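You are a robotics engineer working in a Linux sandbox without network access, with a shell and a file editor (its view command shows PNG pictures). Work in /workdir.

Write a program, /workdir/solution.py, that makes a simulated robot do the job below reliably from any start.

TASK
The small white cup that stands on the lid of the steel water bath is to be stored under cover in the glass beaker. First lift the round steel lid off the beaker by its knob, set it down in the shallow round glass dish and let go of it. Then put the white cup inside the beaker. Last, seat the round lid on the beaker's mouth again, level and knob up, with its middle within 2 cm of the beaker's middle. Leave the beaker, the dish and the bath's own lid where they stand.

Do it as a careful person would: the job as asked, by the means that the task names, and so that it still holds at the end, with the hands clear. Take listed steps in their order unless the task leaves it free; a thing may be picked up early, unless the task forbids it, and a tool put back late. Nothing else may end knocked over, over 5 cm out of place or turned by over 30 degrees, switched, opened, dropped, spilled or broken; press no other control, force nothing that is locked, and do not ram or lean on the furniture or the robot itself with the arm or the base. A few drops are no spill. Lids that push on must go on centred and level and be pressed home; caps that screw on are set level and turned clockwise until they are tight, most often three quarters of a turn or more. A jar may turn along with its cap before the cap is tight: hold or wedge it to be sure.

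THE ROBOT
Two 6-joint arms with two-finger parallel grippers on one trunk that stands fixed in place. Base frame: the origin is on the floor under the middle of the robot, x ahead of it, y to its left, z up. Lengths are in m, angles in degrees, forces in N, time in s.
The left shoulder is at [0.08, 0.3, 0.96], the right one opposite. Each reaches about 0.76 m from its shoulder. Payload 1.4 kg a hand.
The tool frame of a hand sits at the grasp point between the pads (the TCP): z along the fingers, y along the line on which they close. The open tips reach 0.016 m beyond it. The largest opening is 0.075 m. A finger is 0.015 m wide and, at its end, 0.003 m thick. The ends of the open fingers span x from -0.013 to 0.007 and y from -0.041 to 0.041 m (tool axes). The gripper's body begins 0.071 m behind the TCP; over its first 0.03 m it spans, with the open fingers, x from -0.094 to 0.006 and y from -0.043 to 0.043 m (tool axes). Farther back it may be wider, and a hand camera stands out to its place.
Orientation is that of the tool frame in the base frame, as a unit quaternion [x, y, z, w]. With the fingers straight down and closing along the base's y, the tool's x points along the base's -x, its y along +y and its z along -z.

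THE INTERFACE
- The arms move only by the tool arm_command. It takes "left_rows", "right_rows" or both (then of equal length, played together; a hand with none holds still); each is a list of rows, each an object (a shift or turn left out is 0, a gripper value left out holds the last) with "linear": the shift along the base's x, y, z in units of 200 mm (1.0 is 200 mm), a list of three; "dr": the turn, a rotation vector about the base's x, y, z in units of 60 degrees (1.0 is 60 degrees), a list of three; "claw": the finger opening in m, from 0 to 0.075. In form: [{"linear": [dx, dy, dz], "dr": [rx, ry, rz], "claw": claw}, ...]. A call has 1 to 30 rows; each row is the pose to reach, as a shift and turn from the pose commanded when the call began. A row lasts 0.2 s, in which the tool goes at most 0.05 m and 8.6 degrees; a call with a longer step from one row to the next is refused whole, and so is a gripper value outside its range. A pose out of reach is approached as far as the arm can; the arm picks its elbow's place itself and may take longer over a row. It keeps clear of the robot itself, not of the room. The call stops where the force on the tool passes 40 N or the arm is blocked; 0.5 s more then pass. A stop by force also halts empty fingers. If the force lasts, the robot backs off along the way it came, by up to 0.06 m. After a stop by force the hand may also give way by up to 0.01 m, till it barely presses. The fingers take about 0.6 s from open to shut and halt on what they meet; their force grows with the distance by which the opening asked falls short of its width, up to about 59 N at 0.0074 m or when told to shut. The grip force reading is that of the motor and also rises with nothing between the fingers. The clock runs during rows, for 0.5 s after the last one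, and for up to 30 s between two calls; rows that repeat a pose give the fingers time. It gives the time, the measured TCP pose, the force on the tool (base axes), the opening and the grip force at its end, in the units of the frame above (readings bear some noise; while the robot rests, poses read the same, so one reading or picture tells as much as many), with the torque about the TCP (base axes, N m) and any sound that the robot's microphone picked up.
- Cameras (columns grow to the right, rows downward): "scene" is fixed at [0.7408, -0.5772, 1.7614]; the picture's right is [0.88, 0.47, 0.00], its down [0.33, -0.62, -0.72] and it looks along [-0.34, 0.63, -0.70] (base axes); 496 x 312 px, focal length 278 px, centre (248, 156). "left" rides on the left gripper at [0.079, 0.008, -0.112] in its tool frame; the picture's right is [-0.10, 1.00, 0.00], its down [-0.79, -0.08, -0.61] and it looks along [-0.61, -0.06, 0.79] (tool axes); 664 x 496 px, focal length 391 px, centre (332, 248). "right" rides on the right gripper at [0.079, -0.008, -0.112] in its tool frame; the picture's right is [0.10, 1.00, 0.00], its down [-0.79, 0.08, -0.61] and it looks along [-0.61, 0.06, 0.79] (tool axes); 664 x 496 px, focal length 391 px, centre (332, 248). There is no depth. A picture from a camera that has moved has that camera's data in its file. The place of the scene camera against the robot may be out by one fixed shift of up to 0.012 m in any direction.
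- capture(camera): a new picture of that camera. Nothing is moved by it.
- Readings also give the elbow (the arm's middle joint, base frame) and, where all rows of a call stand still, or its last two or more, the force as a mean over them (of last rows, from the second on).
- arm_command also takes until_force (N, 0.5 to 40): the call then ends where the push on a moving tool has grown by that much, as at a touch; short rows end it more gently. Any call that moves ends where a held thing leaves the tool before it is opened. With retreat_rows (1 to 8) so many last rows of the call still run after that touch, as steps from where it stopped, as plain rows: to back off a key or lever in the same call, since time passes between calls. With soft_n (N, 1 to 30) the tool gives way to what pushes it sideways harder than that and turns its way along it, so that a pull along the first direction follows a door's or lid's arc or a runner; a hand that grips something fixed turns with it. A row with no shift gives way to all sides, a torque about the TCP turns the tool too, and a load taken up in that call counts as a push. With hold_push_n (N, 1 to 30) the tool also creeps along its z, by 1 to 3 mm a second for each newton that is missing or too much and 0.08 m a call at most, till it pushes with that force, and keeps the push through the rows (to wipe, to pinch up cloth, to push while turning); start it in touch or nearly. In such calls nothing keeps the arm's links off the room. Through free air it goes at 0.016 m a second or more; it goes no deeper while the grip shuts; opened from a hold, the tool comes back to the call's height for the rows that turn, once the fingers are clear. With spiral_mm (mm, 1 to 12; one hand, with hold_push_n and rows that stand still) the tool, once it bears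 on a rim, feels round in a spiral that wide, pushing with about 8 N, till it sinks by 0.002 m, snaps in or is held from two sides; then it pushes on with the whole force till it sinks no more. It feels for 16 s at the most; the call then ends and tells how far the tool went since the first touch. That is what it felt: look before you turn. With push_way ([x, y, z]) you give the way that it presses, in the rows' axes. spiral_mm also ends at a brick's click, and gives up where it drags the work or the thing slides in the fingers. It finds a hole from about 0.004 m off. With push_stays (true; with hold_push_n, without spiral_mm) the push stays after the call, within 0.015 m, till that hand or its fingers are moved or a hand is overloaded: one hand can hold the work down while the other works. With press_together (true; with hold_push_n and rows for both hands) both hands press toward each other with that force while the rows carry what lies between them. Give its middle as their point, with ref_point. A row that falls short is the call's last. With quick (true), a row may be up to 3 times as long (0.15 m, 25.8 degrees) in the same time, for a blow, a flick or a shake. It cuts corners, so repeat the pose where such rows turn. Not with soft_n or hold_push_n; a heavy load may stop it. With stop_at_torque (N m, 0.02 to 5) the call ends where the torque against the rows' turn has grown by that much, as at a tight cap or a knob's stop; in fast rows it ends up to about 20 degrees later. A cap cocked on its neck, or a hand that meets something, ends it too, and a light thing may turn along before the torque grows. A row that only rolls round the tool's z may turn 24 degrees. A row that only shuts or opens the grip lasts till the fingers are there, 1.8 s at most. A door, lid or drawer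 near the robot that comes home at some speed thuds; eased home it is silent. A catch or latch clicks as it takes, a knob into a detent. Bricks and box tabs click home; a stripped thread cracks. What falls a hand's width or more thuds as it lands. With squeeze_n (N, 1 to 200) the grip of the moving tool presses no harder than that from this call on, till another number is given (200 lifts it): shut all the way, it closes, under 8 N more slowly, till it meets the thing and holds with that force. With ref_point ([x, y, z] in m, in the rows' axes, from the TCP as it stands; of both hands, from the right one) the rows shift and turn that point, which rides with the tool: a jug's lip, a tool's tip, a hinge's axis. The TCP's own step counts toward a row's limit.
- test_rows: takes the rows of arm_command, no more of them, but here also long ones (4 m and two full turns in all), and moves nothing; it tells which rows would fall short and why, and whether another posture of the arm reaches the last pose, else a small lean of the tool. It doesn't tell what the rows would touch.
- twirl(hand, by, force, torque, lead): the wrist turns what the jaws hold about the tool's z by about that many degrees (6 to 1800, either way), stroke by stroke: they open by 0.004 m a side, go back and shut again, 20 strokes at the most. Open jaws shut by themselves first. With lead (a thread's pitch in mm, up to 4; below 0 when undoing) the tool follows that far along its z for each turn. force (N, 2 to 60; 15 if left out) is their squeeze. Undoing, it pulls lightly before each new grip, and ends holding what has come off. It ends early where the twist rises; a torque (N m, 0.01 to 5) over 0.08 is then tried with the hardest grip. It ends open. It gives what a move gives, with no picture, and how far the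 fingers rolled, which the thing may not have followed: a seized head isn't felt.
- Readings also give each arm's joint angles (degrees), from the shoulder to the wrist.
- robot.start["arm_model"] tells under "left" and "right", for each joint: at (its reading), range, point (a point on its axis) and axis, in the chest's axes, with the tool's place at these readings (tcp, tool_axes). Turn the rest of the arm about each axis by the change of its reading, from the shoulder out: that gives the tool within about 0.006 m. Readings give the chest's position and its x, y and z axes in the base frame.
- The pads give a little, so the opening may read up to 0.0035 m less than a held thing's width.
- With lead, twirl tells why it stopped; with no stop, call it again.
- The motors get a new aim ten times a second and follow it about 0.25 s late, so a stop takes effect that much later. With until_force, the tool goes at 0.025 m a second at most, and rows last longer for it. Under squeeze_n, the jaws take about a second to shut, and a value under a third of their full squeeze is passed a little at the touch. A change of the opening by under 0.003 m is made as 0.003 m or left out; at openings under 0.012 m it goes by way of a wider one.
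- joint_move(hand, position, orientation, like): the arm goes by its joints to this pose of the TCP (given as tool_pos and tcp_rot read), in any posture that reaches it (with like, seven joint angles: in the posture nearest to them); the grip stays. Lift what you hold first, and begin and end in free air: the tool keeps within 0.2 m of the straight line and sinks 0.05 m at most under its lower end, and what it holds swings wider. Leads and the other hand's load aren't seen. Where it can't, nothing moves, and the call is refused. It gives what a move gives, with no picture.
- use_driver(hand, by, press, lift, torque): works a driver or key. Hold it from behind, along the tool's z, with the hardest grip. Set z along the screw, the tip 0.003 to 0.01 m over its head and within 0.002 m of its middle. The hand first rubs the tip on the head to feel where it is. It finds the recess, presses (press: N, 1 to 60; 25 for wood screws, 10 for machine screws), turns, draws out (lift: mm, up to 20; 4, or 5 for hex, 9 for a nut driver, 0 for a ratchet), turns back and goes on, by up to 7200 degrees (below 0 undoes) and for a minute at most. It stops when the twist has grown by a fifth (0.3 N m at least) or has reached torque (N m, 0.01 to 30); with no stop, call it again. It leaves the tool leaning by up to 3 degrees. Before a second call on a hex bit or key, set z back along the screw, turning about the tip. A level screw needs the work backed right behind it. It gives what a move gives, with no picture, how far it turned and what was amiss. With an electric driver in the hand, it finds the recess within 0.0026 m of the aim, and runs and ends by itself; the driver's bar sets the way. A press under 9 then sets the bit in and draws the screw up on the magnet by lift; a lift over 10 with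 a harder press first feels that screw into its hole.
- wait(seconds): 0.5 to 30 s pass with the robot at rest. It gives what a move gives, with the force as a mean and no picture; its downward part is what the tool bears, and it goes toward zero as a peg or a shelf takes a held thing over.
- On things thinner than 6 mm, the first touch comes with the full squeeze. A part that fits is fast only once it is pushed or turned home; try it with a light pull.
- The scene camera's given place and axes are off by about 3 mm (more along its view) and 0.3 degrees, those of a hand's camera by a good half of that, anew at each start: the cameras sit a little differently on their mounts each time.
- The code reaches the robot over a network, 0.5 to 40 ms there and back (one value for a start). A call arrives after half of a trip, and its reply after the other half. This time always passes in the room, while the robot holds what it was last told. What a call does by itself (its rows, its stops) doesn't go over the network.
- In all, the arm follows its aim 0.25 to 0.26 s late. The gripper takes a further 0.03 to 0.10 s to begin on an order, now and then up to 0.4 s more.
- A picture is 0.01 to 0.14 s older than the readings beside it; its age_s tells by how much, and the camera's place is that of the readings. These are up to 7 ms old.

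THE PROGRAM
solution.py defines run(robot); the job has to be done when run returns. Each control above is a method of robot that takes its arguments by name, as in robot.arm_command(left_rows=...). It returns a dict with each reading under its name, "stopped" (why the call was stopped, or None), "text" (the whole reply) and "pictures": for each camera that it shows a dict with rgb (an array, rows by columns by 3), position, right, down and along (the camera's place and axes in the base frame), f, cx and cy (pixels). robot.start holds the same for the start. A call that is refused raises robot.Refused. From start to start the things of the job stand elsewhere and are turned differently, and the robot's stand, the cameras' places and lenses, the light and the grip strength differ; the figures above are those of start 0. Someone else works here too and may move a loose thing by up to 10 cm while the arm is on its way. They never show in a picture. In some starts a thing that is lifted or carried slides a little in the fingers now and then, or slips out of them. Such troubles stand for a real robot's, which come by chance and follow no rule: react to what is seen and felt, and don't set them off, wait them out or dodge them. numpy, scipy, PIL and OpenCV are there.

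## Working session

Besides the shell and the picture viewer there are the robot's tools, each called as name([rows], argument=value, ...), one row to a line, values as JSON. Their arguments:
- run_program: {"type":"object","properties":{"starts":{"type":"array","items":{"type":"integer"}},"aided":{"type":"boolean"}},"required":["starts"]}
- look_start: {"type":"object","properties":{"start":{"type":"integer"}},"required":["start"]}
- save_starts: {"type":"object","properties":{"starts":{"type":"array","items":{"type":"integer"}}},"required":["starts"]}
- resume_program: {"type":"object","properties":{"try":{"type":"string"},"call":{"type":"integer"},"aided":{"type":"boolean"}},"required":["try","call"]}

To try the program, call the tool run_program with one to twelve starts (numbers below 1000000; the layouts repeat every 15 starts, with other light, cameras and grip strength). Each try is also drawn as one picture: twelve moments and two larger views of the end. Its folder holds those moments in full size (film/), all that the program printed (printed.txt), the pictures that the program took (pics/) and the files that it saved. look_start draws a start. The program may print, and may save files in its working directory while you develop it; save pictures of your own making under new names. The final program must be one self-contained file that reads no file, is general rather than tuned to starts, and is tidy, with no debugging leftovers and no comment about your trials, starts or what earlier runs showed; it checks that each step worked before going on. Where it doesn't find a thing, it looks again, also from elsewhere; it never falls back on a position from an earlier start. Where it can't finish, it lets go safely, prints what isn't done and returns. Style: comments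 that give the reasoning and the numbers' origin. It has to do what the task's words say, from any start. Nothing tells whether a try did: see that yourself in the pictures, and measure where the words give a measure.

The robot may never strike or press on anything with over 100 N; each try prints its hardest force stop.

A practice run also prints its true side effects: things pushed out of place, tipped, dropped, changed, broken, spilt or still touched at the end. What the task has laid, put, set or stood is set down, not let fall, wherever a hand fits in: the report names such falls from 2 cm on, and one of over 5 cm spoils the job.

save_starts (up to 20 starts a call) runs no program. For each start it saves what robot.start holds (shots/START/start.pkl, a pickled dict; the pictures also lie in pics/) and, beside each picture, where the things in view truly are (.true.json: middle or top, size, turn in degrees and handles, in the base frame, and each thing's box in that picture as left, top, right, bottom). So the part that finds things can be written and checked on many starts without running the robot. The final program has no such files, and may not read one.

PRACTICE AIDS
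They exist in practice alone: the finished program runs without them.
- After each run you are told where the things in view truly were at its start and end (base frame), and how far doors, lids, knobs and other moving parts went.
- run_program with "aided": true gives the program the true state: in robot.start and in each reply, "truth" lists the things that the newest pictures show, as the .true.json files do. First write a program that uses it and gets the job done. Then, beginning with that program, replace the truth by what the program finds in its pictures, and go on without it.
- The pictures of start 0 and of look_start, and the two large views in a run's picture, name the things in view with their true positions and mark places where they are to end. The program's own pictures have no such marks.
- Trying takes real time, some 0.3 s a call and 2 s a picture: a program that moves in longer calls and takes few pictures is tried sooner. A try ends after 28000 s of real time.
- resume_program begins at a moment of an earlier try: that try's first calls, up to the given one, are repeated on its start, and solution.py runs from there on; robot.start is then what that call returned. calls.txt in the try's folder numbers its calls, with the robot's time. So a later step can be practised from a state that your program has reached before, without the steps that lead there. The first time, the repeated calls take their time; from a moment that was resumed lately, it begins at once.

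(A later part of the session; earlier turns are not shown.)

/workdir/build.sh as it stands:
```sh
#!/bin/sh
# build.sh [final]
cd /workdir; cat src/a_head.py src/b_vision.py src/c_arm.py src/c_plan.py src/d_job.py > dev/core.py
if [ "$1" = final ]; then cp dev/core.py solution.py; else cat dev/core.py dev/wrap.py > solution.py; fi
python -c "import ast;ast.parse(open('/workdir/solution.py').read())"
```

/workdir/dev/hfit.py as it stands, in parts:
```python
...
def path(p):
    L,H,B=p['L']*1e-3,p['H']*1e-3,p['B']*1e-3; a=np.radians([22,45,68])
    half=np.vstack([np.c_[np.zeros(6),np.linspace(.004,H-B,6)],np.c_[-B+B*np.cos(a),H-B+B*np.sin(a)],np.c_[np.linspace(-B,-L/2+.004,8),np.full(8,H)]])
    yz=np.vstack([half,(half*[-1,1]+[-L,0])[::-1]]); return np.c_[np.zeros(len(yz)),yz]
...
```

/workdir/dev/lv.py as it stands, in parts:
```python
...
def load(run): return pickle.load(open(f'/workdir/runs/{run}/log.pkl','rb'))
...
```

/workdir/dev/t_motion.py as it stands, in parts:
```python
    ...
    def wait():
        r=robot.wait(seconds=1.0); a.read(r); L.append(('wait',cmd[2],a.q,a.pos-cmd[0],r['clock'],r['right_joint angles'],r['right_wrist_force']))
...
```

run_program(starts=[0,9,12], aided=true)

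```text
start 0: the program ran to its end; ended at 306 s after 185 calls; force stops 0; side effects: none; picture: runs/025_start0/film.png
truly, at the start (base frame, m): plug middle [0.593, -0.172, 1.008], turned -115.0 degrees; petri dish middle [0.447, -0.264, 0.907], turned 127.0 degrees; small white cup middle [0.619, 0.335, 1.198], turned -90.0 degrees; lab beaker middle [0.594, -0.17, 0.947], turned -115.0 degrees; air pump middle [0.483, 0.504, 0.949], turned -15.0 degrees; outer rig lead middle [0.384, 0.697, 0.781]
truly, at the end (base frame, m): plug middle [0.592, -0.173, 1.008], turned -123.0 degrees; petri dish middle [0.447, -0.263, 0.907], turned 127.0 degrees; small white cup middle [0.619, 0.335, 1.198], turned -90.0 degrees; lab beaker middle [0.594, -0.171, 0.947], turned -115.0 degrees; air pump middle [0.483, 0.504, 0.949], turned -15.0 degrees; steel bath lid middle [0.615, 0.16, 1.207], turned -90.0 degrees; rotameter valve middle [0.61, 0.403, 1.288], turned to 0.0 degrees (shut 0.0, open 270.0)
truly, parts that move: rotameter valve turns from 0 (shut) to 270 (open) degrees: 0 at the start, 0 to 0 on the way, 0 at the end; air pump knob turns from 0 (shut) to 270 (open) degrees: 0 at the start, 0 to 0 on the way, 0 at the end; centre boss thumb screw turns from 0 (shut) to 180 (open) degrees: -0 at the start, -0 to -0 on the way, -0 at the end; upper boss thumb screw turns from 0 (shut) to 180 (open) degrees: -0 at the start, -0 to -0 on the way, -0 at the end; lower boss thumb screw turns from 0 (shut) to 180 (open) degrees: -0 at the start, -0 to -0 on the way, -0 at the end; lower boss wing screw turns from 0 (shut) to 180 (open) degrees: 0 at the start, 0 to 0 on the way, 0 at the end; upper boss wing screw turns from 0 (shut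) to 180 (open) degrees: 0 at the start, 0 to 0 on the way, 0 at the end; centre boss wing screw turns from 0 (shut) to 180 (open) degrees: 0 at the start, 0 to 0 on the way, 0 at the end
near [0.599, -0.171, 1.008] 0
Trouble: dropped for the test.
rim [0.443, -0.267, 0.923] 9
Trouble: dropped for the test.
mid [0.53, -0.221, 0.913] 0
Trouble: dropped for the test.
off [0.578, -0.172, 1.008] 0
Trouble: dropped for the test.
Done: the cup is under cover.

start 9: the program ran to its end; ended at 340 s after 199 calls; force stops 0; side effects: none; picture: runs/025_start9/film.png
truly, at the start (base frame, m): plug middle [0.504, -0.114, 1.008], turned 4.0 degrees; petri dish middle [0.384, -0.216, 0.907], turned -41.0 degrees; small white cup middle [0.569, 0.385, 1.198], turned -90.0 degrees; lab beaker middle [0.502, -0.114, 0.947], turned 4.0 degrees; steel bath lid middle [0.565, 0.21, 1.207], turned -90.0 degrees; air pump middle [0.433, 0.554, 0.949], turned -15.0 degrees; rotameter valve middle [0.56, 0.453, 1.288], turned to 0.0 degrees (shut 0.0, open 270.0)
truly, at the end (base frame, m): plug middle [0.503, -0.114, 1.008], turned -10.0 degrees; petri dish middle [0.365, -0.24, 0.907], turned -44.0 degrees; small white cup middle [0.569, 0.385, 1.198], turned -90.0 degrees; lab beaker middle [0.502, -0.115, 0.947], turned 4.0 degrees; steel bath lid middle [0.565, 0.21, 1.207], turned -90.0 degrees; rotameter valve middle [0.56, 0.453, 1.288], turned to 0.0 degrees (shut 0.0, open 270.0); air pump middle [0.433, 0.554, 0.949], turned -15.0 degrees
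truly, parts that move: rotameter valve turns from 0 (shut) to 270 (open) degrees: 0 at the start, 0 to 0 on the way, 0 at the end; lower boss thumb screw turns from 0 (shut) to 180 (open) degrees: -0 at the start, -0 to -0 on the way, -0 at the end; air pump knob turns from 0 (shut) to 270 (open) degrees: 0 at the start, 0 to 0 on the way, 0 at the end; warming bath switch turns from -10 (shut) to 10 (open) degrees: 10 at the start, 10 to 10 on the way, 10 at the end; centre boss thumb screw turns from 0 (shut) to 180 (open) degrees: -0 at the start, -0 to -0 on the way, -0 at the end; lower boss wing screw turns from 0 (shut) to 180 (open) degrees: 0 at the start, 0 to 0 on the way, 0 at the end; warming bath temperature knob turns from 0 (shut) to 270 (open) degrees: 98 at the start, 98 to 98 on the way, 98 at the end; upper boss thumb screw turns from 0 (shut) to 180 (open) degrees: -0 at the start, -0 to -0 on the way, -0 at the end
near [0.51, -0.109, 1.008] 0
Trouble: dropped for the test.
rim [0.4, -0.223, 0.927] 17
Trouble: dropped for the test.
mid [0.42, -0.191, 0.921] 13
Trouble: dropped for the test.
Trouble: the dish has been moved.
off [0.502, -0.131, 1.008] 0
Trouble: dropped for the test.
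Done: the cup is under cover.

start 12: the program ran to its end; ended at 335 s after 204 calls; force stops 0; side effects: beaker was pushed out of place; picture: runs/025_start12/film.png
truly, at the start (base frame, m): plug middle [0.525, -0.3, 1.008], turned 124.0 degrees; petri dish middle [0.429, -0.439, 0.907], turned 119.0 degrees; lab beaker middle [0.526, -0.301, 0.947], turned 124.0 degrees; air pump knob middle [0.418, 0.453, 1.004], turned to 0.0 degrees (shut 0.0, open 270.0); air pump middle [0.433, 0.454, 0.949], turned -15.0 degrees; steel bath lid middle [0.565, 0.11, 1.207], turned -90.0 degrees; beige supply hose middle [0.7, 0.437, 1.125]; outer rig lead middle [0.334, 0.647, 0.781]; beige pump hose middle [0.611, 0.587, 0.913]
truly, at the end (base frame, m): plug middle [0.469, -0.264, 1.008], turned 161.0 degrees; petri dish middle [0.43, -0.439, 0.907], turned 118.0 degrees; small white cup middle [0.569, 0.285, 1.198], turned -90.0 degrees; lab beaker middle [0.472, -0.266, 0.947], turned 119.0 degrees; air pump middle [0.433, 0.454, 0.949], turned -15.0 degrees; rotameter valve middle [0.56, 0.353, 1.288], turned to 0.0 degrees (shut 0.0, open 270.0); steel bath lid middle [0.565, 0.11, 1.207], turned -90.0 degrees; lower boss thumb screw middle [0.652, 0.438, 1.114], turned to -0.0 degrees (shut 0.0, open 180.0); centre boss thumb screw middle [0.652, 0.438, 1.226], turned to -0.0 degrees (shut 0.0, open 180.0); lower boss wing screw middle [0.673, 0.435, 1.151], turned to 0.0 degrees (shut 0.0, open 180.0)
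truly, parts that move: air pump knob turns from 0 (shut) to 270 (open) degrees: 0 at the start, 0 to 0 on the way, 0 at the end; rotameter valve turns from 0 (shut) to 270 (open) degrees: 0 at the start, 0 to 0 on the way, 0 at the end; centre boss thumb screw turns from 0 (shut) to 180 (open) degrees: -0 at the start, -0 to -0 on the way, -0 at the end; upper boss thumb screw turns from 0 (shut) to 180 (open) degrees: -0 at the start, -0 to -0 on the way, -0 at the end; upper boss wing screw turns from 0 (shut) to 180 (open) degrees: 0 at the start, 0 to 0 on the way, 0 at the end; lower boss wing screw turns from 0 (shut) to 180 (open) degrees: 0 at the start, 0 to 0 on the way, 0 at the end; centre boss wing screw turns from 0 (shut) to 180 (open) degrees: 0 at the start, 0 to 0 on the way, 0 at the end; warming bath switch turns from -10 (shut) to 10 (open) degrees: 10 at the start, 10 to 10 on the way, 10 at the end
near [0.639, -0.362, 0.913] 0
Trouble: dropped for the test.
rim [0.403, -0.449, 0.927] 0
Trouble: dropped for the test.
mid [0.473, -0.37, 0.915] 0
Trouble: dropped for the test.
off [0.655, -0.37, 0.916] 3
Trouble: dropped for the test.
Trouble: the beaker is not where it was.
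Done: the cup is under cover.
```

```bash
cd /workdir && python dev/lv.py 025_start12 0 75 -p | grep -v "handle" | awk '$3!="search" || $5>0.2' | cut -c1-140 | head -30; python - <<'E'
import sys,glob; sys.path.insert(0,'/workdir/dev')
from lv import *
L=load('025_start12'); p=None
for e in L:
    if e[0]=='view' and 'lab beaker' in e[3] and e[3]['lab beaker']['centre']!=p: p=e[3]['lab beaker']['centre']; print(round(e[5]),p,e[4])
E
```

```text
14s #13 calib right [0.25, -1.25, 4.0] [2.5615, -1.4323, 1.8685]
14s #13 edge 0.312
14s #13 search DISH 0.68 err [0.8,-2.5,-3.6]
14s #13 search COVERED 0.46 err [0.4,-1.8,-1.7]
14s #13 search LID 0.43 err [-8.5,-1.0,2.1]
23s #20 calib left [-1.25, -0.56, 1.44] [1.2705, 1.0236, -0.5292]
23s #20 choose right [0, 32, 0] take_lid
30s #21 right claw 0.05 -> 0.0502 0.1
33s #24 track COVERED 0.41 err [0.4,-1.5,-0.7] chg [0.0,0.3,1.0]
35s #26 track COVERED 0.45 err [-1.2,-0.6,0.4] chg [-1.6,0.9,1.1]
37s #27 right claw 0.0 -> 0.0198 22.2
41s #30 right claw 0.05 -> 0.0498 0.0
41s #31 TROUBLE dropped for the test drop<move_lid<uncover
66s #49 search LID 0.25 err [-15.4,-1.6,6.3]
66s #49 search LID 0.25 err [-20.1,5.1,10.3]
66s #49 search LID 0.28 err [-18.9,5.3,9.4]
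66s #49 search LID 0.27 err [-17.8,6.5,8.3]
66s #49 search LID 0.22 err [-24.5,10.7,13.2]
66s #49 search LID 0.27 err [-1.4,-5.2,1.8]
66s #49 search LID 0.23 err [-18.5,-5.8,13.6]
66s #49 search LID 0.26 err [-18.6,-4.9,8.7]
66s #49 search LID 0.23 err [-22.5,-5.2,11.6]
66s #49 search LID 0.25 err [-18.6,-4.9,8.7]
66s #49 search LID 0.23 err [-9.5,-4.3,7.7]
66s #49 search LID 0.26 err [-16.6,-6.2,10.5]
66s #49 search LID 0.22 err [-19.0,-3.0,3.8]
66s #49 search LID 0.25 err [-33.6,-6.1,18.7]
66s #49 search LID 0.29 err [-25.1,-3.0,10.3]
66s #49 search LID 0.23 err [-26.9,-5.4,10.6]
66s #49 search LID 0.27 err [-24.4,-6.3,9.5]
14 [0.526, -0.301, 0.947] view<calibrate<survey_bench
41 [0.472, -0.266, 0.947] view<look<drop
```

```bash
cd /workdir && python dev/lv.py 025_start12 30 42 -m | cut -c1-140; python dev/lv.py 025_start12 30 45 -f -q >/dev/null; grep -n "" runs/025_start12/calls.txt | sed -n 24,32p | cut -c1-200; ls runs/025_start12 runs/025_start12/film | head -30
```

```text
31s #22 r to [336.2,-301.8,1109.3] err [-1.2,0.5,0.7] p32 w50.2 approach
33s #23 r to [489.5,-301.8,1067.8] err [-0.4,0.0,-0.3] p32 w50.2 approach
33s #24 track COVERED 0.41 err [0.4,-1.5,-0.7] chg [0.0,0.3,1.0]
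35s #25 r to [519.5,-301.5,1023.9] err [0.6,0.3,1.0] p32 w50.2 approach
35s #26 track COVERED 0.45 err [-1.2,-0.6,0.4] chg [-1.6,0.9,1.1]
37s #27 right claw 0.0 -> 0.0198 22.2
38s #28 r to [520.2,-301.1,1049.8] err [-1.8,0.2,-0.7] p32 w19.8 take_lid
40s #29 r to [529.1,-301.6,1046.8] err [-0.5,0.4,0.4] p32 w19.8 drop
41s #30 right claw 0.05 -> 0.0498 0.0
41s #31 TROUBLE dropped for the test drop<move_lid<uncover
42s #32 r to [530.6,-301.3,1055.0] err [-0.8,-0.6,0.9] p32 w49.8 bench_shots
24:24 32.9 s capture
25:25 35.1 s arm_command
26:26 35.1 s capture
27:27 37.2 s arm_command
28:28 38.5 s arm_command
29:29 39.5 s arm_command
30:30 40.8 s arm_command
31:31 40.9 s capture
32:32 41.8 s arm_command
runs/025_start12:
calls.txt
film
film.png
log.pkl
pics
printed.txt
solution.py

runs/025_start12/film:
00_0s.png
01_17s.png
02_35s.png
03_54s.png
04_96s.png
05_115s.png
06_132s.png
07_160s.png
08_208s.png
09_245s.png
10_300s.png
11_335s.png
```

View /workdir/dev/b.png

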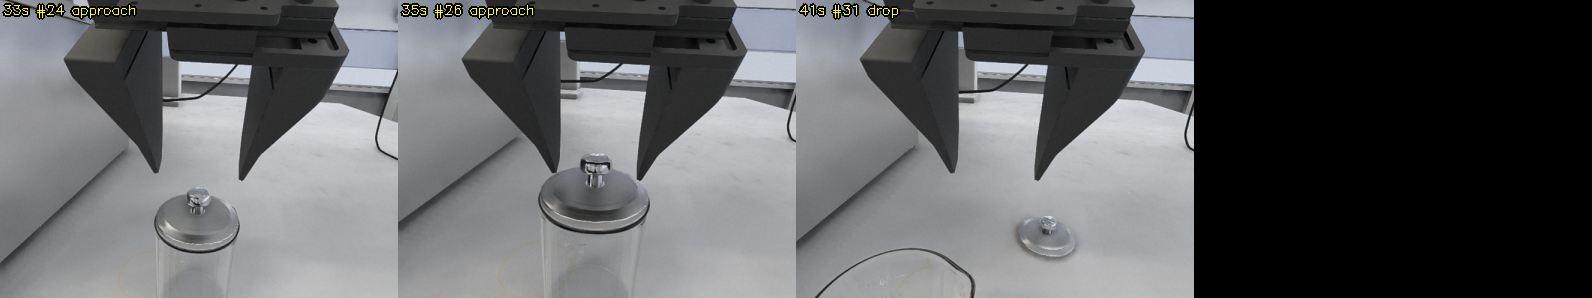

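```bash
cd /workdir && cat > solution.py <<'E'
def run(robot):
    for cam in ('scene','right'):
        r=robot.capture(camera=cam)
        print(cam,[(t['name'],t['centre']) for t in r['truth'] if t['name'] in('plug','lab beaker')])
E
```

```text
(no output)
```

resume_program(try="025_start12", call=29, aided=true)

```text
start 12: the program ran to its end; ended at 40 s after 2 calls; force stops 0; side effects: sk sink drain1 plug is still touched; picture: runs/026_start12/film.png
truly, at the start (base frame, m): plug middle [0.525, -0.3, 1.008], turned 124.0 degrees; petri dish middle [0.429, -0.439, 0.907], turned 119.0 degrees; lab beaker middle [0.526, -0.301, 0.947], turned 124.0 degrees; air pump knob middle [0.418, 0.453, 1.004], turned to 0.0 degrees (shut 0.0, open 270.0); air pump middle [0.433, 0.454, 0.949], turned -15.0 degrees; steel bath lid middle [0.565, 0.11, 1.207], turned -90.0 degrees; beige supply hose middle [0.7, 0.437, 1.125]; outer rig lead middle [0.334, 0.647, 0.781]; beige pump hose middle [0.611, 0.587, 0.913]
truly, at the end (base frame, m): plug middle [0.534, -0.302, 1.032], turned 124.0 degrees; petri dish middle [0.429, -0.439, 0.907], turned 119.0 degrees; lab beaker middle [0.526, -0.302, 0.947], turned 124.0 degrees; steel bath lid middle [0.565, 0.11, 1.207], turned -90.0 degrees; air pump knob middle [0.418, 0.453, 1.004], turned to 0.0 degrees (shut 0.0, open 270.0); air pump middle [0.433, 0.454, 0.949], turned -15.0 degrees; beige supply hose middle [0.7, 0.437, 1.125]; warming bath cord middle [0.892, -0.233, 1.148]; beige feed hose middle [0.548, 0.656, 1.414]; warming bath return hose middle [0.673, -0.02, 1.283]
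truly, parts that move: air pump knob turns from 0 (shut) to 270 (open) degrees: 0 at the start, 0 to 0 on the way, 0 at the end
scene [('plug', [0.534, -0.302, 1.032]), ('lab beaker', [0.526, -0.302, 0.947])]
right [('plug', [0.534, -0.302, 1.032]), ('lab beaker', [0.526, -0.302, 0.947])]
```

```bash
cd /workdir && cat > solution.py <<'E'
def run(robot):
    def show(w):
        r=robot.capture(camera='scene')
        print(w,[(t['name'],t['centre']) for t in r['truth'] if t['name'] in('plug','lab beaker')])
    robot.wait(seconds=4); show('waited')
    r=robot.arm_command(right_rows=[{'claw':.05}]); show('opened'); print([l for l in r['text'].split('\n') if 'sound' in l or 'hear' in l])
E
```

```text
(no output)
```

resume_program(try="025_start12", call=29, aided=true)

```text
start 12: the program ran to its end; ended at 45 s after 4 calls; force stops 0; side effects: beaker was pushed out of place; sk sink drain1 plug was dropped, not set down; picture: runs/027_start12/film.png
truly, at the start (base frame, m): plug middle [0.525, -0.3, 1.008], turned 124.0 degrees; petri dish middle [0.429, -0.439, 0.907], turned 119.0 degrees; lab beaker middle [0.526, -0.301, 0.947], turned 124.0 degrees; air pump knob middle [0.418, 0.453, 1.004], turned to 0.0 degrees (shut 0.0, open 270.0); air pump middle [0.433, 0.454, 0.949], turned -15.0 degrees; steel bath lid middle [0.565, 0.11, 1.207], turned -90.0 degrees; beige supply hose middle [0.7, 0.437, 1.125]; outer rig lead middle [0.334, 0.647, 0.781]; beige pump hose middle [0.611, 0.587, 0.913]
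truly, at the end (base frame, m): plug middle [0.642, -0.371, 0.913], turned 128.0 degrees; petri dish middle [0.429, -0.439, 0.907], turned 119.0 degrees; small white cup middle [0.569, 0.285, 1.198], turned -90.0 degrees; lab beaker middle [0.473, -0.265, 0.947], turned 122.0 degrees; rotameter valve middle [0.56, 0.353, 1.288], turned to 0.0 degrees (shut 0.0, open 270.0); centre boss thumb screw middle [0.652, 0.438, 1.226], turned to -0.0 degrees (shut 0.0, open 180.0); steel bath lid middle [0.565, 0.11, 1.207], turned -90.0 degrees; upper boss thumb screw middle [0.652, 0.438, 1.369], turned to -0.0 degrees (shut 0.0, open 180.0); upper boss wing screw middle [0.673, 0.435, 1.401], turned to 0.0 degrees (shut 0.0, open 180.0); centre boss wing screw middle [0.694, 0.453, 1.263], turned to 0.0 degrees (shut 0.0, open 180.0); lower boss wing screw middle [0.673, 0.435, 1.151], turned to 0.0 degrees (shut 0.0, open 180.0); lower boss thumb screw middle [0.652, 0.438, 1.114], turned to -0.0 degrees (shut 0.0, open 180.0); air pump middle [0.433, 0.454, 0.949], turned -15.0 degrees; beige supply hose middle [0.7, 0.437, 1.125]; warming bath cord middle [0.892, -0.233, 1.148]; beige feed hose middle [0.548, 0.656, 1.414]
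truly, parts that move: air pump knob turns from 0 (shut) to 270 (open) degrees: 0 at the start, 0 to 0 on the way, 0 at the end; rotameter valve turns from 0 (shut) to 270 (open) degrees: 0 at the start, 0 to 0 on the way, 0 at the end; centre boss thumb screw turns from 0 (shut) to 180 (open) degrees: -0 at the start, -0 to -0 on the way, -0 at the end; upper boss thumb screw turns from 0 (shut) to 180 (open) degrees: -0 at the start, -0 to -0 on the way, -0 at the end; upper boss wing screw turns from 0 (shut) to 180 (open) degrees: 0 at the start, 0 to 0 on the way, 0 at the end; centre boss wing screw turns from 0 (shut) to 180 (open) degrees: 0 at the start, 0 to 0 on the way, 0 at the end; lower boss wing screw turns from 0 (shut) to 180 (open) degrees: 0 at the start, 0 to 0 on the way, 0 at the end; lower boss thumb screw turns from 0 (shut) to 180 (open) degrees: -0 at the start, -0 to -0 on the way, -0 at the end
waited [('plug', [0.534, -0.302, 1.032]), ('lab beaker', [0.526, -0.302, 0.947])]
opened [('plug', [0.642, -0.371, 0.913]), ('lab beaker', [0.473, -0.265, 0.947])]
[]
```

```bash
cd /workdir && ./build.sh
```

```text
(no output)
```

run_program(starts=[60,61,62,63,64,65,66,67], aided=true)

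```text
start 60: the program ran to its end; ended at 184 s after 128 calls; force stops 0; side effects: none; picture: runs/028_start60/film.png
truly, at the start (base frame, m): plug middle [0.593, -0.172, 1.008], turned -115.0 degrees; petri dish middle [0.447, -0.264, 0.907], turned 127.0 degrees; small white cup middle [0.619, 0.335, 1.198], turned -90.0 degrees; lab beaker middle [0.594, -0.17, 0.947], turned -115.0 degrees; air pump middle [0.483, 0.504, 0.949], turned -15.0 degrees; outer rig lead middle [0.384, 0.697, 0.781]
truly, at the end (base frame, m): plug middle [0.591, -0.173, 1.008], turned -116.0 degrees; petri dish middle [0.449, -0.264, 0.907], turned 127.0 degrees; small white cup middle [0.607, -0.179, 0.915], turned -57.0 degrees; lab beaker middle [0.594, -0.17, 0.947], turned -116.0 degrees; steel bath lid middle [0.615, 0.16, 1.207], turned -90.0 degrees; rotameter valve middle [0.61, 0.403, 1.288], turned to 0.0 degrees (shut 0.0, open 270.0)
truly, parts that move: rotameter valve turns from 0 (shut) to 270 (open) degrees: 0 at the start, 0 to 0 on the way, 0 at the end; air pump knob turns from 0 (shut) to 270 (open) degrees: 0 at the start, 0 to 0 on the way, 0 at the end; upper boss thumb screw turns from 0 (shut) to 180 (open) degrees: -0 at the start, -0 to -0 on the way, -0 at the end; centre boss thumb screw turns from 0 (shut) to 180 (open) degrees: -0 at the start, -0 to -0 on the way, -0 at the end; lower boss thumb screw turns from 0 (shut) to 180 (open) degrees: -0 at the start, -0 to -0 on the way, -0 at the end; lower boss wing screw turns from 0 (shut) to 180 (open) degrees: 0 at the start, 0 to 0 on the way, 0 at the end; upper boss wing screw turns from 0 (shut) to 180 (open) degrees: 0 at the start, 0 to 0 on the way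, 0 at the end; centre boss wing screw turns from 0 (shut) to 180 (open) degrees: 0 at the start, 0 to 0 on the way, 0 at the end
Trouble: the cup has been moved.
Trouble: the cup has been moved.
Done: the cup is under cover.

start 61: the program ran to its end; ended at 160 s after 125 calls; force stops 0; side effects: none; picture: runs/028_start61/film.png
truly, at the start (base frame, m): plug middle [0.464, -0.189, 1.008], turned -140.0 degrees; petri dish middle [0.474, -0.405, 0.907], turned 120.0 degrees; small white cup middle [0.619, 0.335, 1.198], turned -90.0 degrees; lab beaker middle [0.465, -0.188, 0.947], turned -139.0 degrees; air pump middle [0.483, 0.504, 0.949], turned -15.0 degrees; air pump knob middle [0.468, 0.503, 1.004], turned to 0.0 degrees (shut 0.0, open 270.0); outer rig lead middle [0.384, 0.697, 0.781]; inner rig lead middle [0.387, 0.722, 0.779]
truly, at the end (base frame, m): plug middle [0.464, -0.189, 1.008], turned -137.0 degrees; petri dish middle [0.474, -0.405, 0.907], turned 120.0 degrees; small white cup middle [0.474, -0.197, 0.915], turned -97.0 degrees; lab beaker middle [0.466, -0.188, 0.947], turned -140.0 degrees; air pump knob middle [0.468, 0.503, 1.004], turned to 0.0 degrees (shut 0.0, open 270.0); air pump middle [0.483, 0.504, 0.949], turned -15.0 degrees; steel bath lid middle [0.615, 0.16, 1.207], turned -90.0 degrees; rotameter valve middle [0.61, 0.403, 1.288], turned to 0.0 degrees (shut 0.0, open 270.0)
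truly, parts that move: air pump knob turns from 0 (shut) to 270 (open) degrees: 0 at the start, 0 to 0 on the way, 0 at the end; rotameter valve turns from 0 (shut) to 270 (open) degrees: 0 at the start, 0 to 0 on the way, 0 at the end; centre boss thumb screw turns from 0 (shut) to 180 (open) degrees: -0 at the start, -0 to -0 on the way, -0 at the end; upper boss thumb screw turns from 0 (shut) to 180 (open) degrees: -0 at the start, -0 to -0 on the way, -0 at the end; lower boss thumb screw turns from 0 (shut) to 180 (open) degrees: -0 at the start, -0 to -0 on the way, -0 at the end; lower boss wing screw turns from 0 (shut) to 180 (open) degrees: 0 at the start, 0 to 0 on the way, 0 at the end; upper boss wing screw turns from 0 (shut) to 180 (open) degrees: 0 at the start, 0 to 0 on the way, 0 at the end; centre boss wing screw turns from 0 (shut) to 180 (open) degrees: 0 at the start, 0 to 0 on the way, 0 at the end
Done: the cup is under cover.

start 62: the program ran to its end; ended at 162 s after 129 calls; force stops 0; side effects: none; picture: runs/028_start62/film.png
truly, at the start (base frame, m): plug middle [0.514, -0.16, 1.008], turned -122.0 degrees; petri dish middle [0.534, -0.368, 0.907], turned 72.0 degrees; small white cup middle [0.619, 0.335, 1.198], turned -90.0 degrees; lab beaker middle [0.515, -0.158, 0.947], turned -122.0 degrees; air pump middle [0.483, 0.504, 0.949], turned -15.0 degrees; air pump knob middle [0.468, 0.503, 1.004], turned to 0.0 degrees (shut 0.0, open 270.0); outer rig lead middle [0.384, 0.697, 0.781]
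truly, at the end (base frame, m): plug middle [0.515, -0.161, 1.008], turned -122.0 degrees; petri dish middle [0.534, -0.367, 0.907], turned 73.0 degrees; small white cup middle [0.526, -0.164, 0.915], turned -81.0 degrees; lab beaker middle [0.517, -0.16, 0.947], turned -124.0 degrees; air pump knob middle [0.468, 0.503, 1.004], turned to 0.0 degrees (shut 0.0, open 270.0); air pump middle [0.483, 0.504, 0.949], turned -15.0 degrees; steel bath lid middle [0.615, 0.16, 1.207], turned -90.0 degrees; rotameter valve middle [0.61, 0.403, 1.288], turned to 0.0 degrees (shut 0.0, open 270.0)
truly, parts that move: air pump knob turns from 0 (shut) to 270 (open) degrees: 0 at the start, 0 to 0 on the way, 0 at the end; rotameter valve turns from 0 (shut) to 270 (open) degrees: 0 at the start, 0 to 0 on the way, 0 at the end; upper boss thumb screw turns from 0 (shut) to 180 (open) degrees: -0 at the start, -0 to -0 on the way, -0 at the end; centre boss thumb screw turns from 0 (shut) to 180 (open) degrees: -0 at the start, -0 to -0 on the way, -0 at the end; upper boss wing screw turns from 0 (shut) to 180 (open) degrees: 0 at the start, 0 to 0 on the way, 0 at the end; lower boss thumb screw turns from 0 (shut) to 180 (open) degrees: -0 at the start, -0 to -0 on the way, -0 at the end; lower boss wing screw turns from 0 (shut) to 180 (open) degrees: 0 at the start, 0 to 0 on the way, 0 at the end; centre boss wing screw turns from 0 (shut) to 180 (open) degrees: 0 at the start, 0 to 0 on the way, 0 at the end
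Done: the cup is under cover.

start 63: the program ran to its end; ended at 385 s after 255 calls; force stops 0; side effects: none; picture: runs/028_start63/film.png
truly, at the start (base frame, m): plug middle [0.554, -0.229, 1.008], turned 95.0 degrees; petri dish middle [0.56, -0.372, 0.907], turned 5.0 degrees; small white cup middle [0.619, 0.335, 1.198], turned -90.0 degrees; lab beaker middle [0.554, -0.231, 0.947], turned 95.0 degrees; air pump middle [0.483, 0.504, 0.949], turned -15.0 degrees; steel bath lid middle [0.615, 0.16, 1.207], turned -90.0 degrees
truly, at the end (base frame, m): plug middle [0.56, -0.227, 1.008], turned 96.0 degrees; petri dish middle [0.56, -0.37, 0.907], turned 5.0 degrees; small white cup middle [0.571, -0.228, 0.915], turned -28.0 degrees; lab beaker middle [0.561, -0.229, 0.947], turned 95.0 degrees; air pump middle [0.483, 0.504, 0.949], turned -15.0 degrees; steel bath lid middle [0.615, 0.16, 1.207], turned -90.0 degrees; rotameter valve middle [0.61, 0.403, 1.288], turned to 0.0 degrees (shut 0.0, open 270.0)
truly, parts that move: rotameter valve turns from 0 (shut) to 270 (open) degrees: 0 at the start, 0 to 0 on the way, 0 at the end; air pump knob turns from 0 (shut) to 270 (open) degrees: 0 at the start, 0 to 0 on the way, 0 at the end; upper boss thumb screw turns from 0 (shut) to 180 (open) degrees: -0 at the start, -0 to -0 on the way, -0 at the end; centre boss thumb screw turns from 0 (shut) to 180 (open) degrees: -0 at the start, -0 to -0 on the way, -0 at the end; lower boss wing screw turns from 0 (shut) to 180 (open) degrees: 0 at the start, 0 to 0 on the way, 0 at the end; upper boss wing screw turns from 0 (shut) to 180 (open) degrees: 0 at the start, 0 to 0 on the way, 0 at the end; centre boss wing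 screw turns from 0 (shut) to 180 (open) degrees: 0 at the start, 0 to 0 on the way, 0 at the end; warming bath switch turns from -10 (shut) to 10 (open) degrees: 10 at the start, 10 to 10 on the way, 10 at the end
Trouble: the fingers have missed the cup.
Trouble: the cup is not where it was.
Trouble: the cup is not where it was.
Trouble: the beaker has been moved.
Trouble: the beaker has been moved.
Done: the cup is under cover.

start 64: the program ran to its end; ended at 179 s after 126 calls; force stops 0; side effects: none; picture: runs/028_start64/film.png
truly, at the start (base frame, m): plug middle [0.516, -0.089, 1.008], turned 9.0 degrees; petri dish middle [0.373, -0.208, 0.907], turned -36.0 degrees; small white cup middle [0.569, 0.385, 1.198], turned -90.0 degrees; lab beaker middle [0.514, -0.089, 0.947], turned 9.0 degrees; steel bath lid middle [0.565, 0.21, 1.207], turned -90.0 degrees; air pump knob middle [0.418, 0.553, 1.004], turned to 0.0 degrees (shut 0.0, open 270.0); air pump middle [0.433, 0.554, 0.949], turned -15.0 degrees; rotameter valve middle [0.56, 0.453, 1.288], turned to 0.0 degrees (shut 0.0, open 270.0)
truly, at the end (base frame, m): plug middle [0.517, -0.089, 1.008], turned 13.0 degrees; petri dish middle [0.373, -0.209, 0.907], turned -36.0 degrees; small white cup middle [0.527, -0.094, 0.915], turned -79.0 degrees; lab beaker middle [0.517, -0.088, 0.947], turned 9.0 degrees; steel bath lid middle [0.565, 0.21, 1.207], turned -90.0 degrees; air pump knob middle [0.418, 0.553, 1.004], turned to 0.0 degrees (shut 0.0, open 270.0); rotameter valve middle [0.56, 0.453, 1.288], turned to 0.0 degrees (shut 0.0, open 270.0); air pump middle [0.433, 0.554, 0.949], turned -15.0 degrees
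truly, parts that move: air pump knob turns from 0 (shut) to 270 (open) degrees: 0 at the start, 0 to 0 on the way, 0 at the end; rotameter valve turns from 0 (shut) to 270 (open) degrees: 0 at the start, 0 to 0 on the way, 0 at the end; lower boss thumb screw turns from 0 (shut) to 180 (open) degrees: -0 at the start, -0 to -0 on the way, -0 at the end; centre boss thumb screw turns from 0 (shut) to 180 (open) degrees: -0 at the start, -0 to -0 on the way, -0 at the end; warming bath switch turns from -10 (shut) to 10 (open) degrees: 10 at the start, 10 to 10 on the way, 10 at the end; upper boss thumb screw turns from 0 (shut) to 180 (open) degrees: -0 at the start, -0 to -0 on the way, -0 at the end; upper boss wing screw turns from 0 (shut) to 180 (open) degrees: 0 at the start, 0 to 0 on the way, 0 at the end; lower boss wing screw turns from 0 (shut) to 180 (open) degrees: 0 at the start, 0 to 0 on the way, 0 at the end
Done: the cup is under cover.

start 65: the program ran to its end; ended at 158 s after 119 calls; force stops 0; side effects: none; picture: runs/028_start65/film.png
truly, at the start (base frame, m): plug middle [0.527, -0.103, 1.008], turned 127.0 degrees; petri dish middle [0.392, -0.236, 0.907], turned 23.0 degrees; small white cup middle [0.569, 0.435, 1.198], turned -90.0 degrees; lab beaker middle [0.528, -0.104, 0.947], turned 127.0 degrees; steel bath lid middle [0.565, 0.26, 1.207], turned -90.0 degrees; rotameter valve middle [0.56, 0.503, 1.288], turned to 0.0 degrees (shut 0.0, open 270.0)
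truly, at the end (base frame, m): plug middle [0.526, -0.105, 1.008], turned 127.0 degrees; petri dish middle [0.393, -0.236, 0.907], turned 22.0 degrees; small white cup middle [0.537, -0.103, 0.915], turned -78.0 degrees; lab beaker middle [0.528, -0.105, 0.947], turned 127.0 degrees; steel bath lid middle [0.565, 0.26, 1.207], turned -90.0 degrees; rotameter valve middle [0.56, 0.503, 1.288], turned to 0.0 degrees (shut 0.0, open 270.0)
truly, parts that move: rotameter valve turns from 0 (shut) to 270 (open) degrees: 0 at the start, 0 to 0 on the way, 0 at the end; warming bath switch turns from -10 (shut) to 10 (open) degrees: 10 at the start, 10 to 10 on the way, 10 at the end; centre boss thumb screw turns from 0 (shut) to 180 (open) degrees: -0 at the start, -0 to -0 on the way, -0 at the end; lower boss wing screw turns from 0 (shut) to 180 (open) degrees: 0 at the start, 0 to 0 on the way, 0 at the end; lower boss thumb screw turns from 0 (shut) to 180 (open) degrees: -0 at the start, -0 to -0 on the way, -0 at the end; warming bath temperature knob turns from 0 (shut) to 270 (open) degrees: 98 at the start, 98 to 98 on the way, 98 at the end; upper boss thumb screw turns from 0 (shut) to 180 (open) degrees: -0 at the start, -0 to -0 on the way, -0 at the end; centre boss wing screw turns from 0 (shut) to 180 (open) degrees: 0 at the start, 0 to 0 on the way, 0 at the end
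Done: the cup is under cover.

start 66: the program ran to its end; ended at 158 s after 117 calls; force stops 0; side effects: none; picture: runs/028_start66/film.png
truly, at the start (base frame, m): plug middle [0.454, -0.244, 1.008], turned 62.0 degrees; petri dish middle [0.596, -0.353, 0.907], turned -56.0 degrees; small white cup middle [0.619, 0.335, 1.198], turned -90.0 degrees; lab beaker middle [0.453, -0.246, 0.947], turned 63.0 degrees; air pump middle [0.483, 0.504, 0.949], turned -15.0 degrees; air pump knob middle [0.468, 0.503, 1.004], turned to 0.0 degrees (shut 0.0, open 270.0)
truly, at the end (base frame, m): plug middle [0.454, -0.243, 1.008], turned 64.0 degrees; petri dish middle [0.596, -0.352, 0.907], turned -56.0 degrees; small white cup middle [0.467, -0.244, 0.915], turned -81.0 degrees; lab beaker middle [0.454, -0.245, 0.947], turned 62.0 degrees; air pump knob middle [0.468, 0.503, 1.004], turned to 0.0 degrees (shut 0.0, open 270.0); air pump middle [0.483, 0.504, 0.949], turned -15.0 degrees; steel bath lid middle [0.615, 0.16, 1.207], turned -90.0 degrees; rotameter valve middle [0.61, 0.403, 1.288], turned to 0.0 degrees (shut 0.0, open 270.0)
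truly, parts that move: air pump knob turns from 0 (shut) to 270 (open) degrees: 0 at the start, 0 to 0 on the way, 0 at the end; rotameter valve turns from 0 (shut) to 270 (open) degrees: 0 at the start, 0 to 0 on the way, 0 at the end; upper boss thumb screw turns from 0 (shut) to 180 (open) degrees: -0 at the start, -0 to -0 on the way, -0 at the end; centre boss thumb screw turns from 0 (shut) to 180 (open) degrees: -0 at the start, -0 to -0 on the way, -0 at the end; upper boss wing screw turns from 0 (shut) to 180 (open) degrees: 0 at the start, 0 to 0 on the way, 0 at the end; lower boss thumb screw turns from 0 (shut) to 180 (open) degrees: -0 at the start, -0 to -0 on the way, -0 at the end; lower boss wing screw turns from 0 (shut) to 180 (open) degrees: 0 at the start, 0 to 0 on the way, 0 at the end; centre boss wing screw turns from 0 (shut) to 180 (open) degrees: 0 at the start, 0 to 0 on the way, 0 at the end
Done: the cup is under cover.

start 67: the program ran to its end; ended at 154 s after 115 calls; force stops 0; side effects: none; picture: runs/028_start67/film.png
truly, at the start (base frame, m): plug middle [0.513, -0.386, 1.008], turned 111.0 degrees; petri dish middle [0.467, -0.498, 0.907], turned -93.0 degrees; small white cup middle [0.619, 0.235, 1.198], turned -90.0 degrees; lab beaker middle [0.514, -0.388, 0.947], turned 111.0 degrees; air pump middle [0.483, 0.404, 0.949], turned -15.0 degrees; air pump knob middle [0.468, 0.403, 1.004], turned to 0.0 degrees (shut 0.0, open 270.0); outer rig lead middle [0.384, 0.597, 0.781]; inner rig lead middle [0.387, 0.622, 0.779]; beige pump hose middle [0.661, 0.537, 0.913]
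truly, at the end (base frame, m): plug middle [0.515, -0.385, 1.008], turned 111.0 degrees; petri dish middle [0.467, -0.497, 0.907], turned -94.0 degrees; small white cup middle [0.521, -0.392, 0.915], turned -86.0 degrees; lab beaker middle [0.515, -0.387, 0.947], turned 112.0 degrees; air pump knob middle [0.468, 0.403, 1.004], turned to 0.0 degrees (shut 0.0, open 270.0); air pump middle [0.483, 0.404, 0.949], turned -15.0 degrees; rotameter valve middle [0.61, 0.303, 1.288], turned to 0.0 degrees (shut 0.0, open 270.0); steel bath lid middle [0.615, 0.06, 1.207], turned -90.0 degrees; lower boss thumb screw middle [0.702, 0.388, 1.114], turned to -0.0 degrees (shut 0.0, open 180.0); centre boss thumb screw middle [0.702, 0.388, 1.226], turned to -0.0 degrees (shut 0.0, open 180.0)
truly, parts that move: air pump knob turns from 0 (shut) to 270 (open) degrees: 0 at the start, 0 to 0 on the way, 0 at the end; rotameter valve turns from 0 (shut) to 270 (open) degrees: 0 at the start, 0 to 0 on the way, 0 at the end; lower boss thumb screw turns from 0 (shut) to 180 (open) degrees: -0 at the start, -0 to -0 on the way, -0 at the end; centre boss thumb screw turns from 0 (shut) to 180 (open) degrees: -0 at the start, -0 to -0 on the way, -0 at the end; upper boss thumb screw turns from 0 (shut) to 180 (open) degrees: -0 at the start, -0 to -0 on the way, -0 at the end; upper boss wing screw turns from 0 (shut) to 180 (open) degrees: 0 at the start, 0 to 0 on the way, 0 at the end; lower boss wing screw turns from 0 (shut) to 180 (open) degrees: 0 at the start, 0 to 0 on the way, 0 at the end; centre boss wing screw turns from 0 (shut) to 180 (open) degrees: 0 at the start, 0 to 0 on the way, 0 at the end
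Done: the cup is under cover.
```

```bash
cd /workdir; ls; wc -l src/*; python dev/lv.py 028_start63 -q | head -80
```

```text
build.sh
dev
pics
runs
shots
solution.py
src
start0
   86 src/a_head.py
  247 src/b_vision.py
  228 src/c_arm.py
  168 src/c_plan.py
  438 src/d_job.py
 1167 total
14s #13 calib right [3.75, -0.19, 1.94] [2.7289, -0.0995, -0.6739]
14s #13 edge 0.364
23s #20 calib left [0.94, -1.06, -1.75] [1.7062, 0.1466, 2.1431]
23s #20 choose right [3, 32, 0] take_lid
56s #46 plan [6,-5,0] [-24, 70, 8] 0.037 start [6,-3,11] way [-82,37,45] stroke None room 7
69s #55 TROUBLE the fingers have missed the cup seize<reach_for_cup<stow_cup
90s #66 plan [-4,-81,0] [8, 76, 90] 0.075 start [-19,4,14] way [-89,-13,45] stroke [40,6,0] room 8
124s #86 plan [29,-77,0] [0, 74, 90] 0.075 start [2,-18,9] way [-90,0,20] stroke [0,48,0] room 5
155s #103 TROUBLE the cup is not where it was spot<aim_at_cup<reach_for_cup
165s #107 plan [28,-36,0] [4, 80, 90] 0.075 start [3,-18,14] way [-90,-6,20] stroke [-1,16,0] room 2
193s #123 TROUBLE the cup is not where it was spot<aim_at_cup<reach_for_cup
201s #127 plan [33,-24,0] [-44, 86, 20] 0.0 start [-10,-15,14] way [-65,63,80] stroke [11,12,0] room 6
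240s #150 plan [46,-17,0] [-36, 76, 30] 0.0 start [-8,-16,14] way [-73,53,0] stroke [9,13,0] room 8
270s #171 plan [60,-7,0] [-21, 76, 20] 0.037 start [7,-3,11] way [-84,32,20] stroke None room 3
305s #195 choose right [-5, 19, 0] pinch_stance
338s #219 TROUBLE the beaker has been moved spot<lower_cup<stow_cup
341s #221 TROUBLE the beaker has been moved spot<lower_cup<stow_cup
358s #233 choose right [-4, 32, 0] take_lid
```

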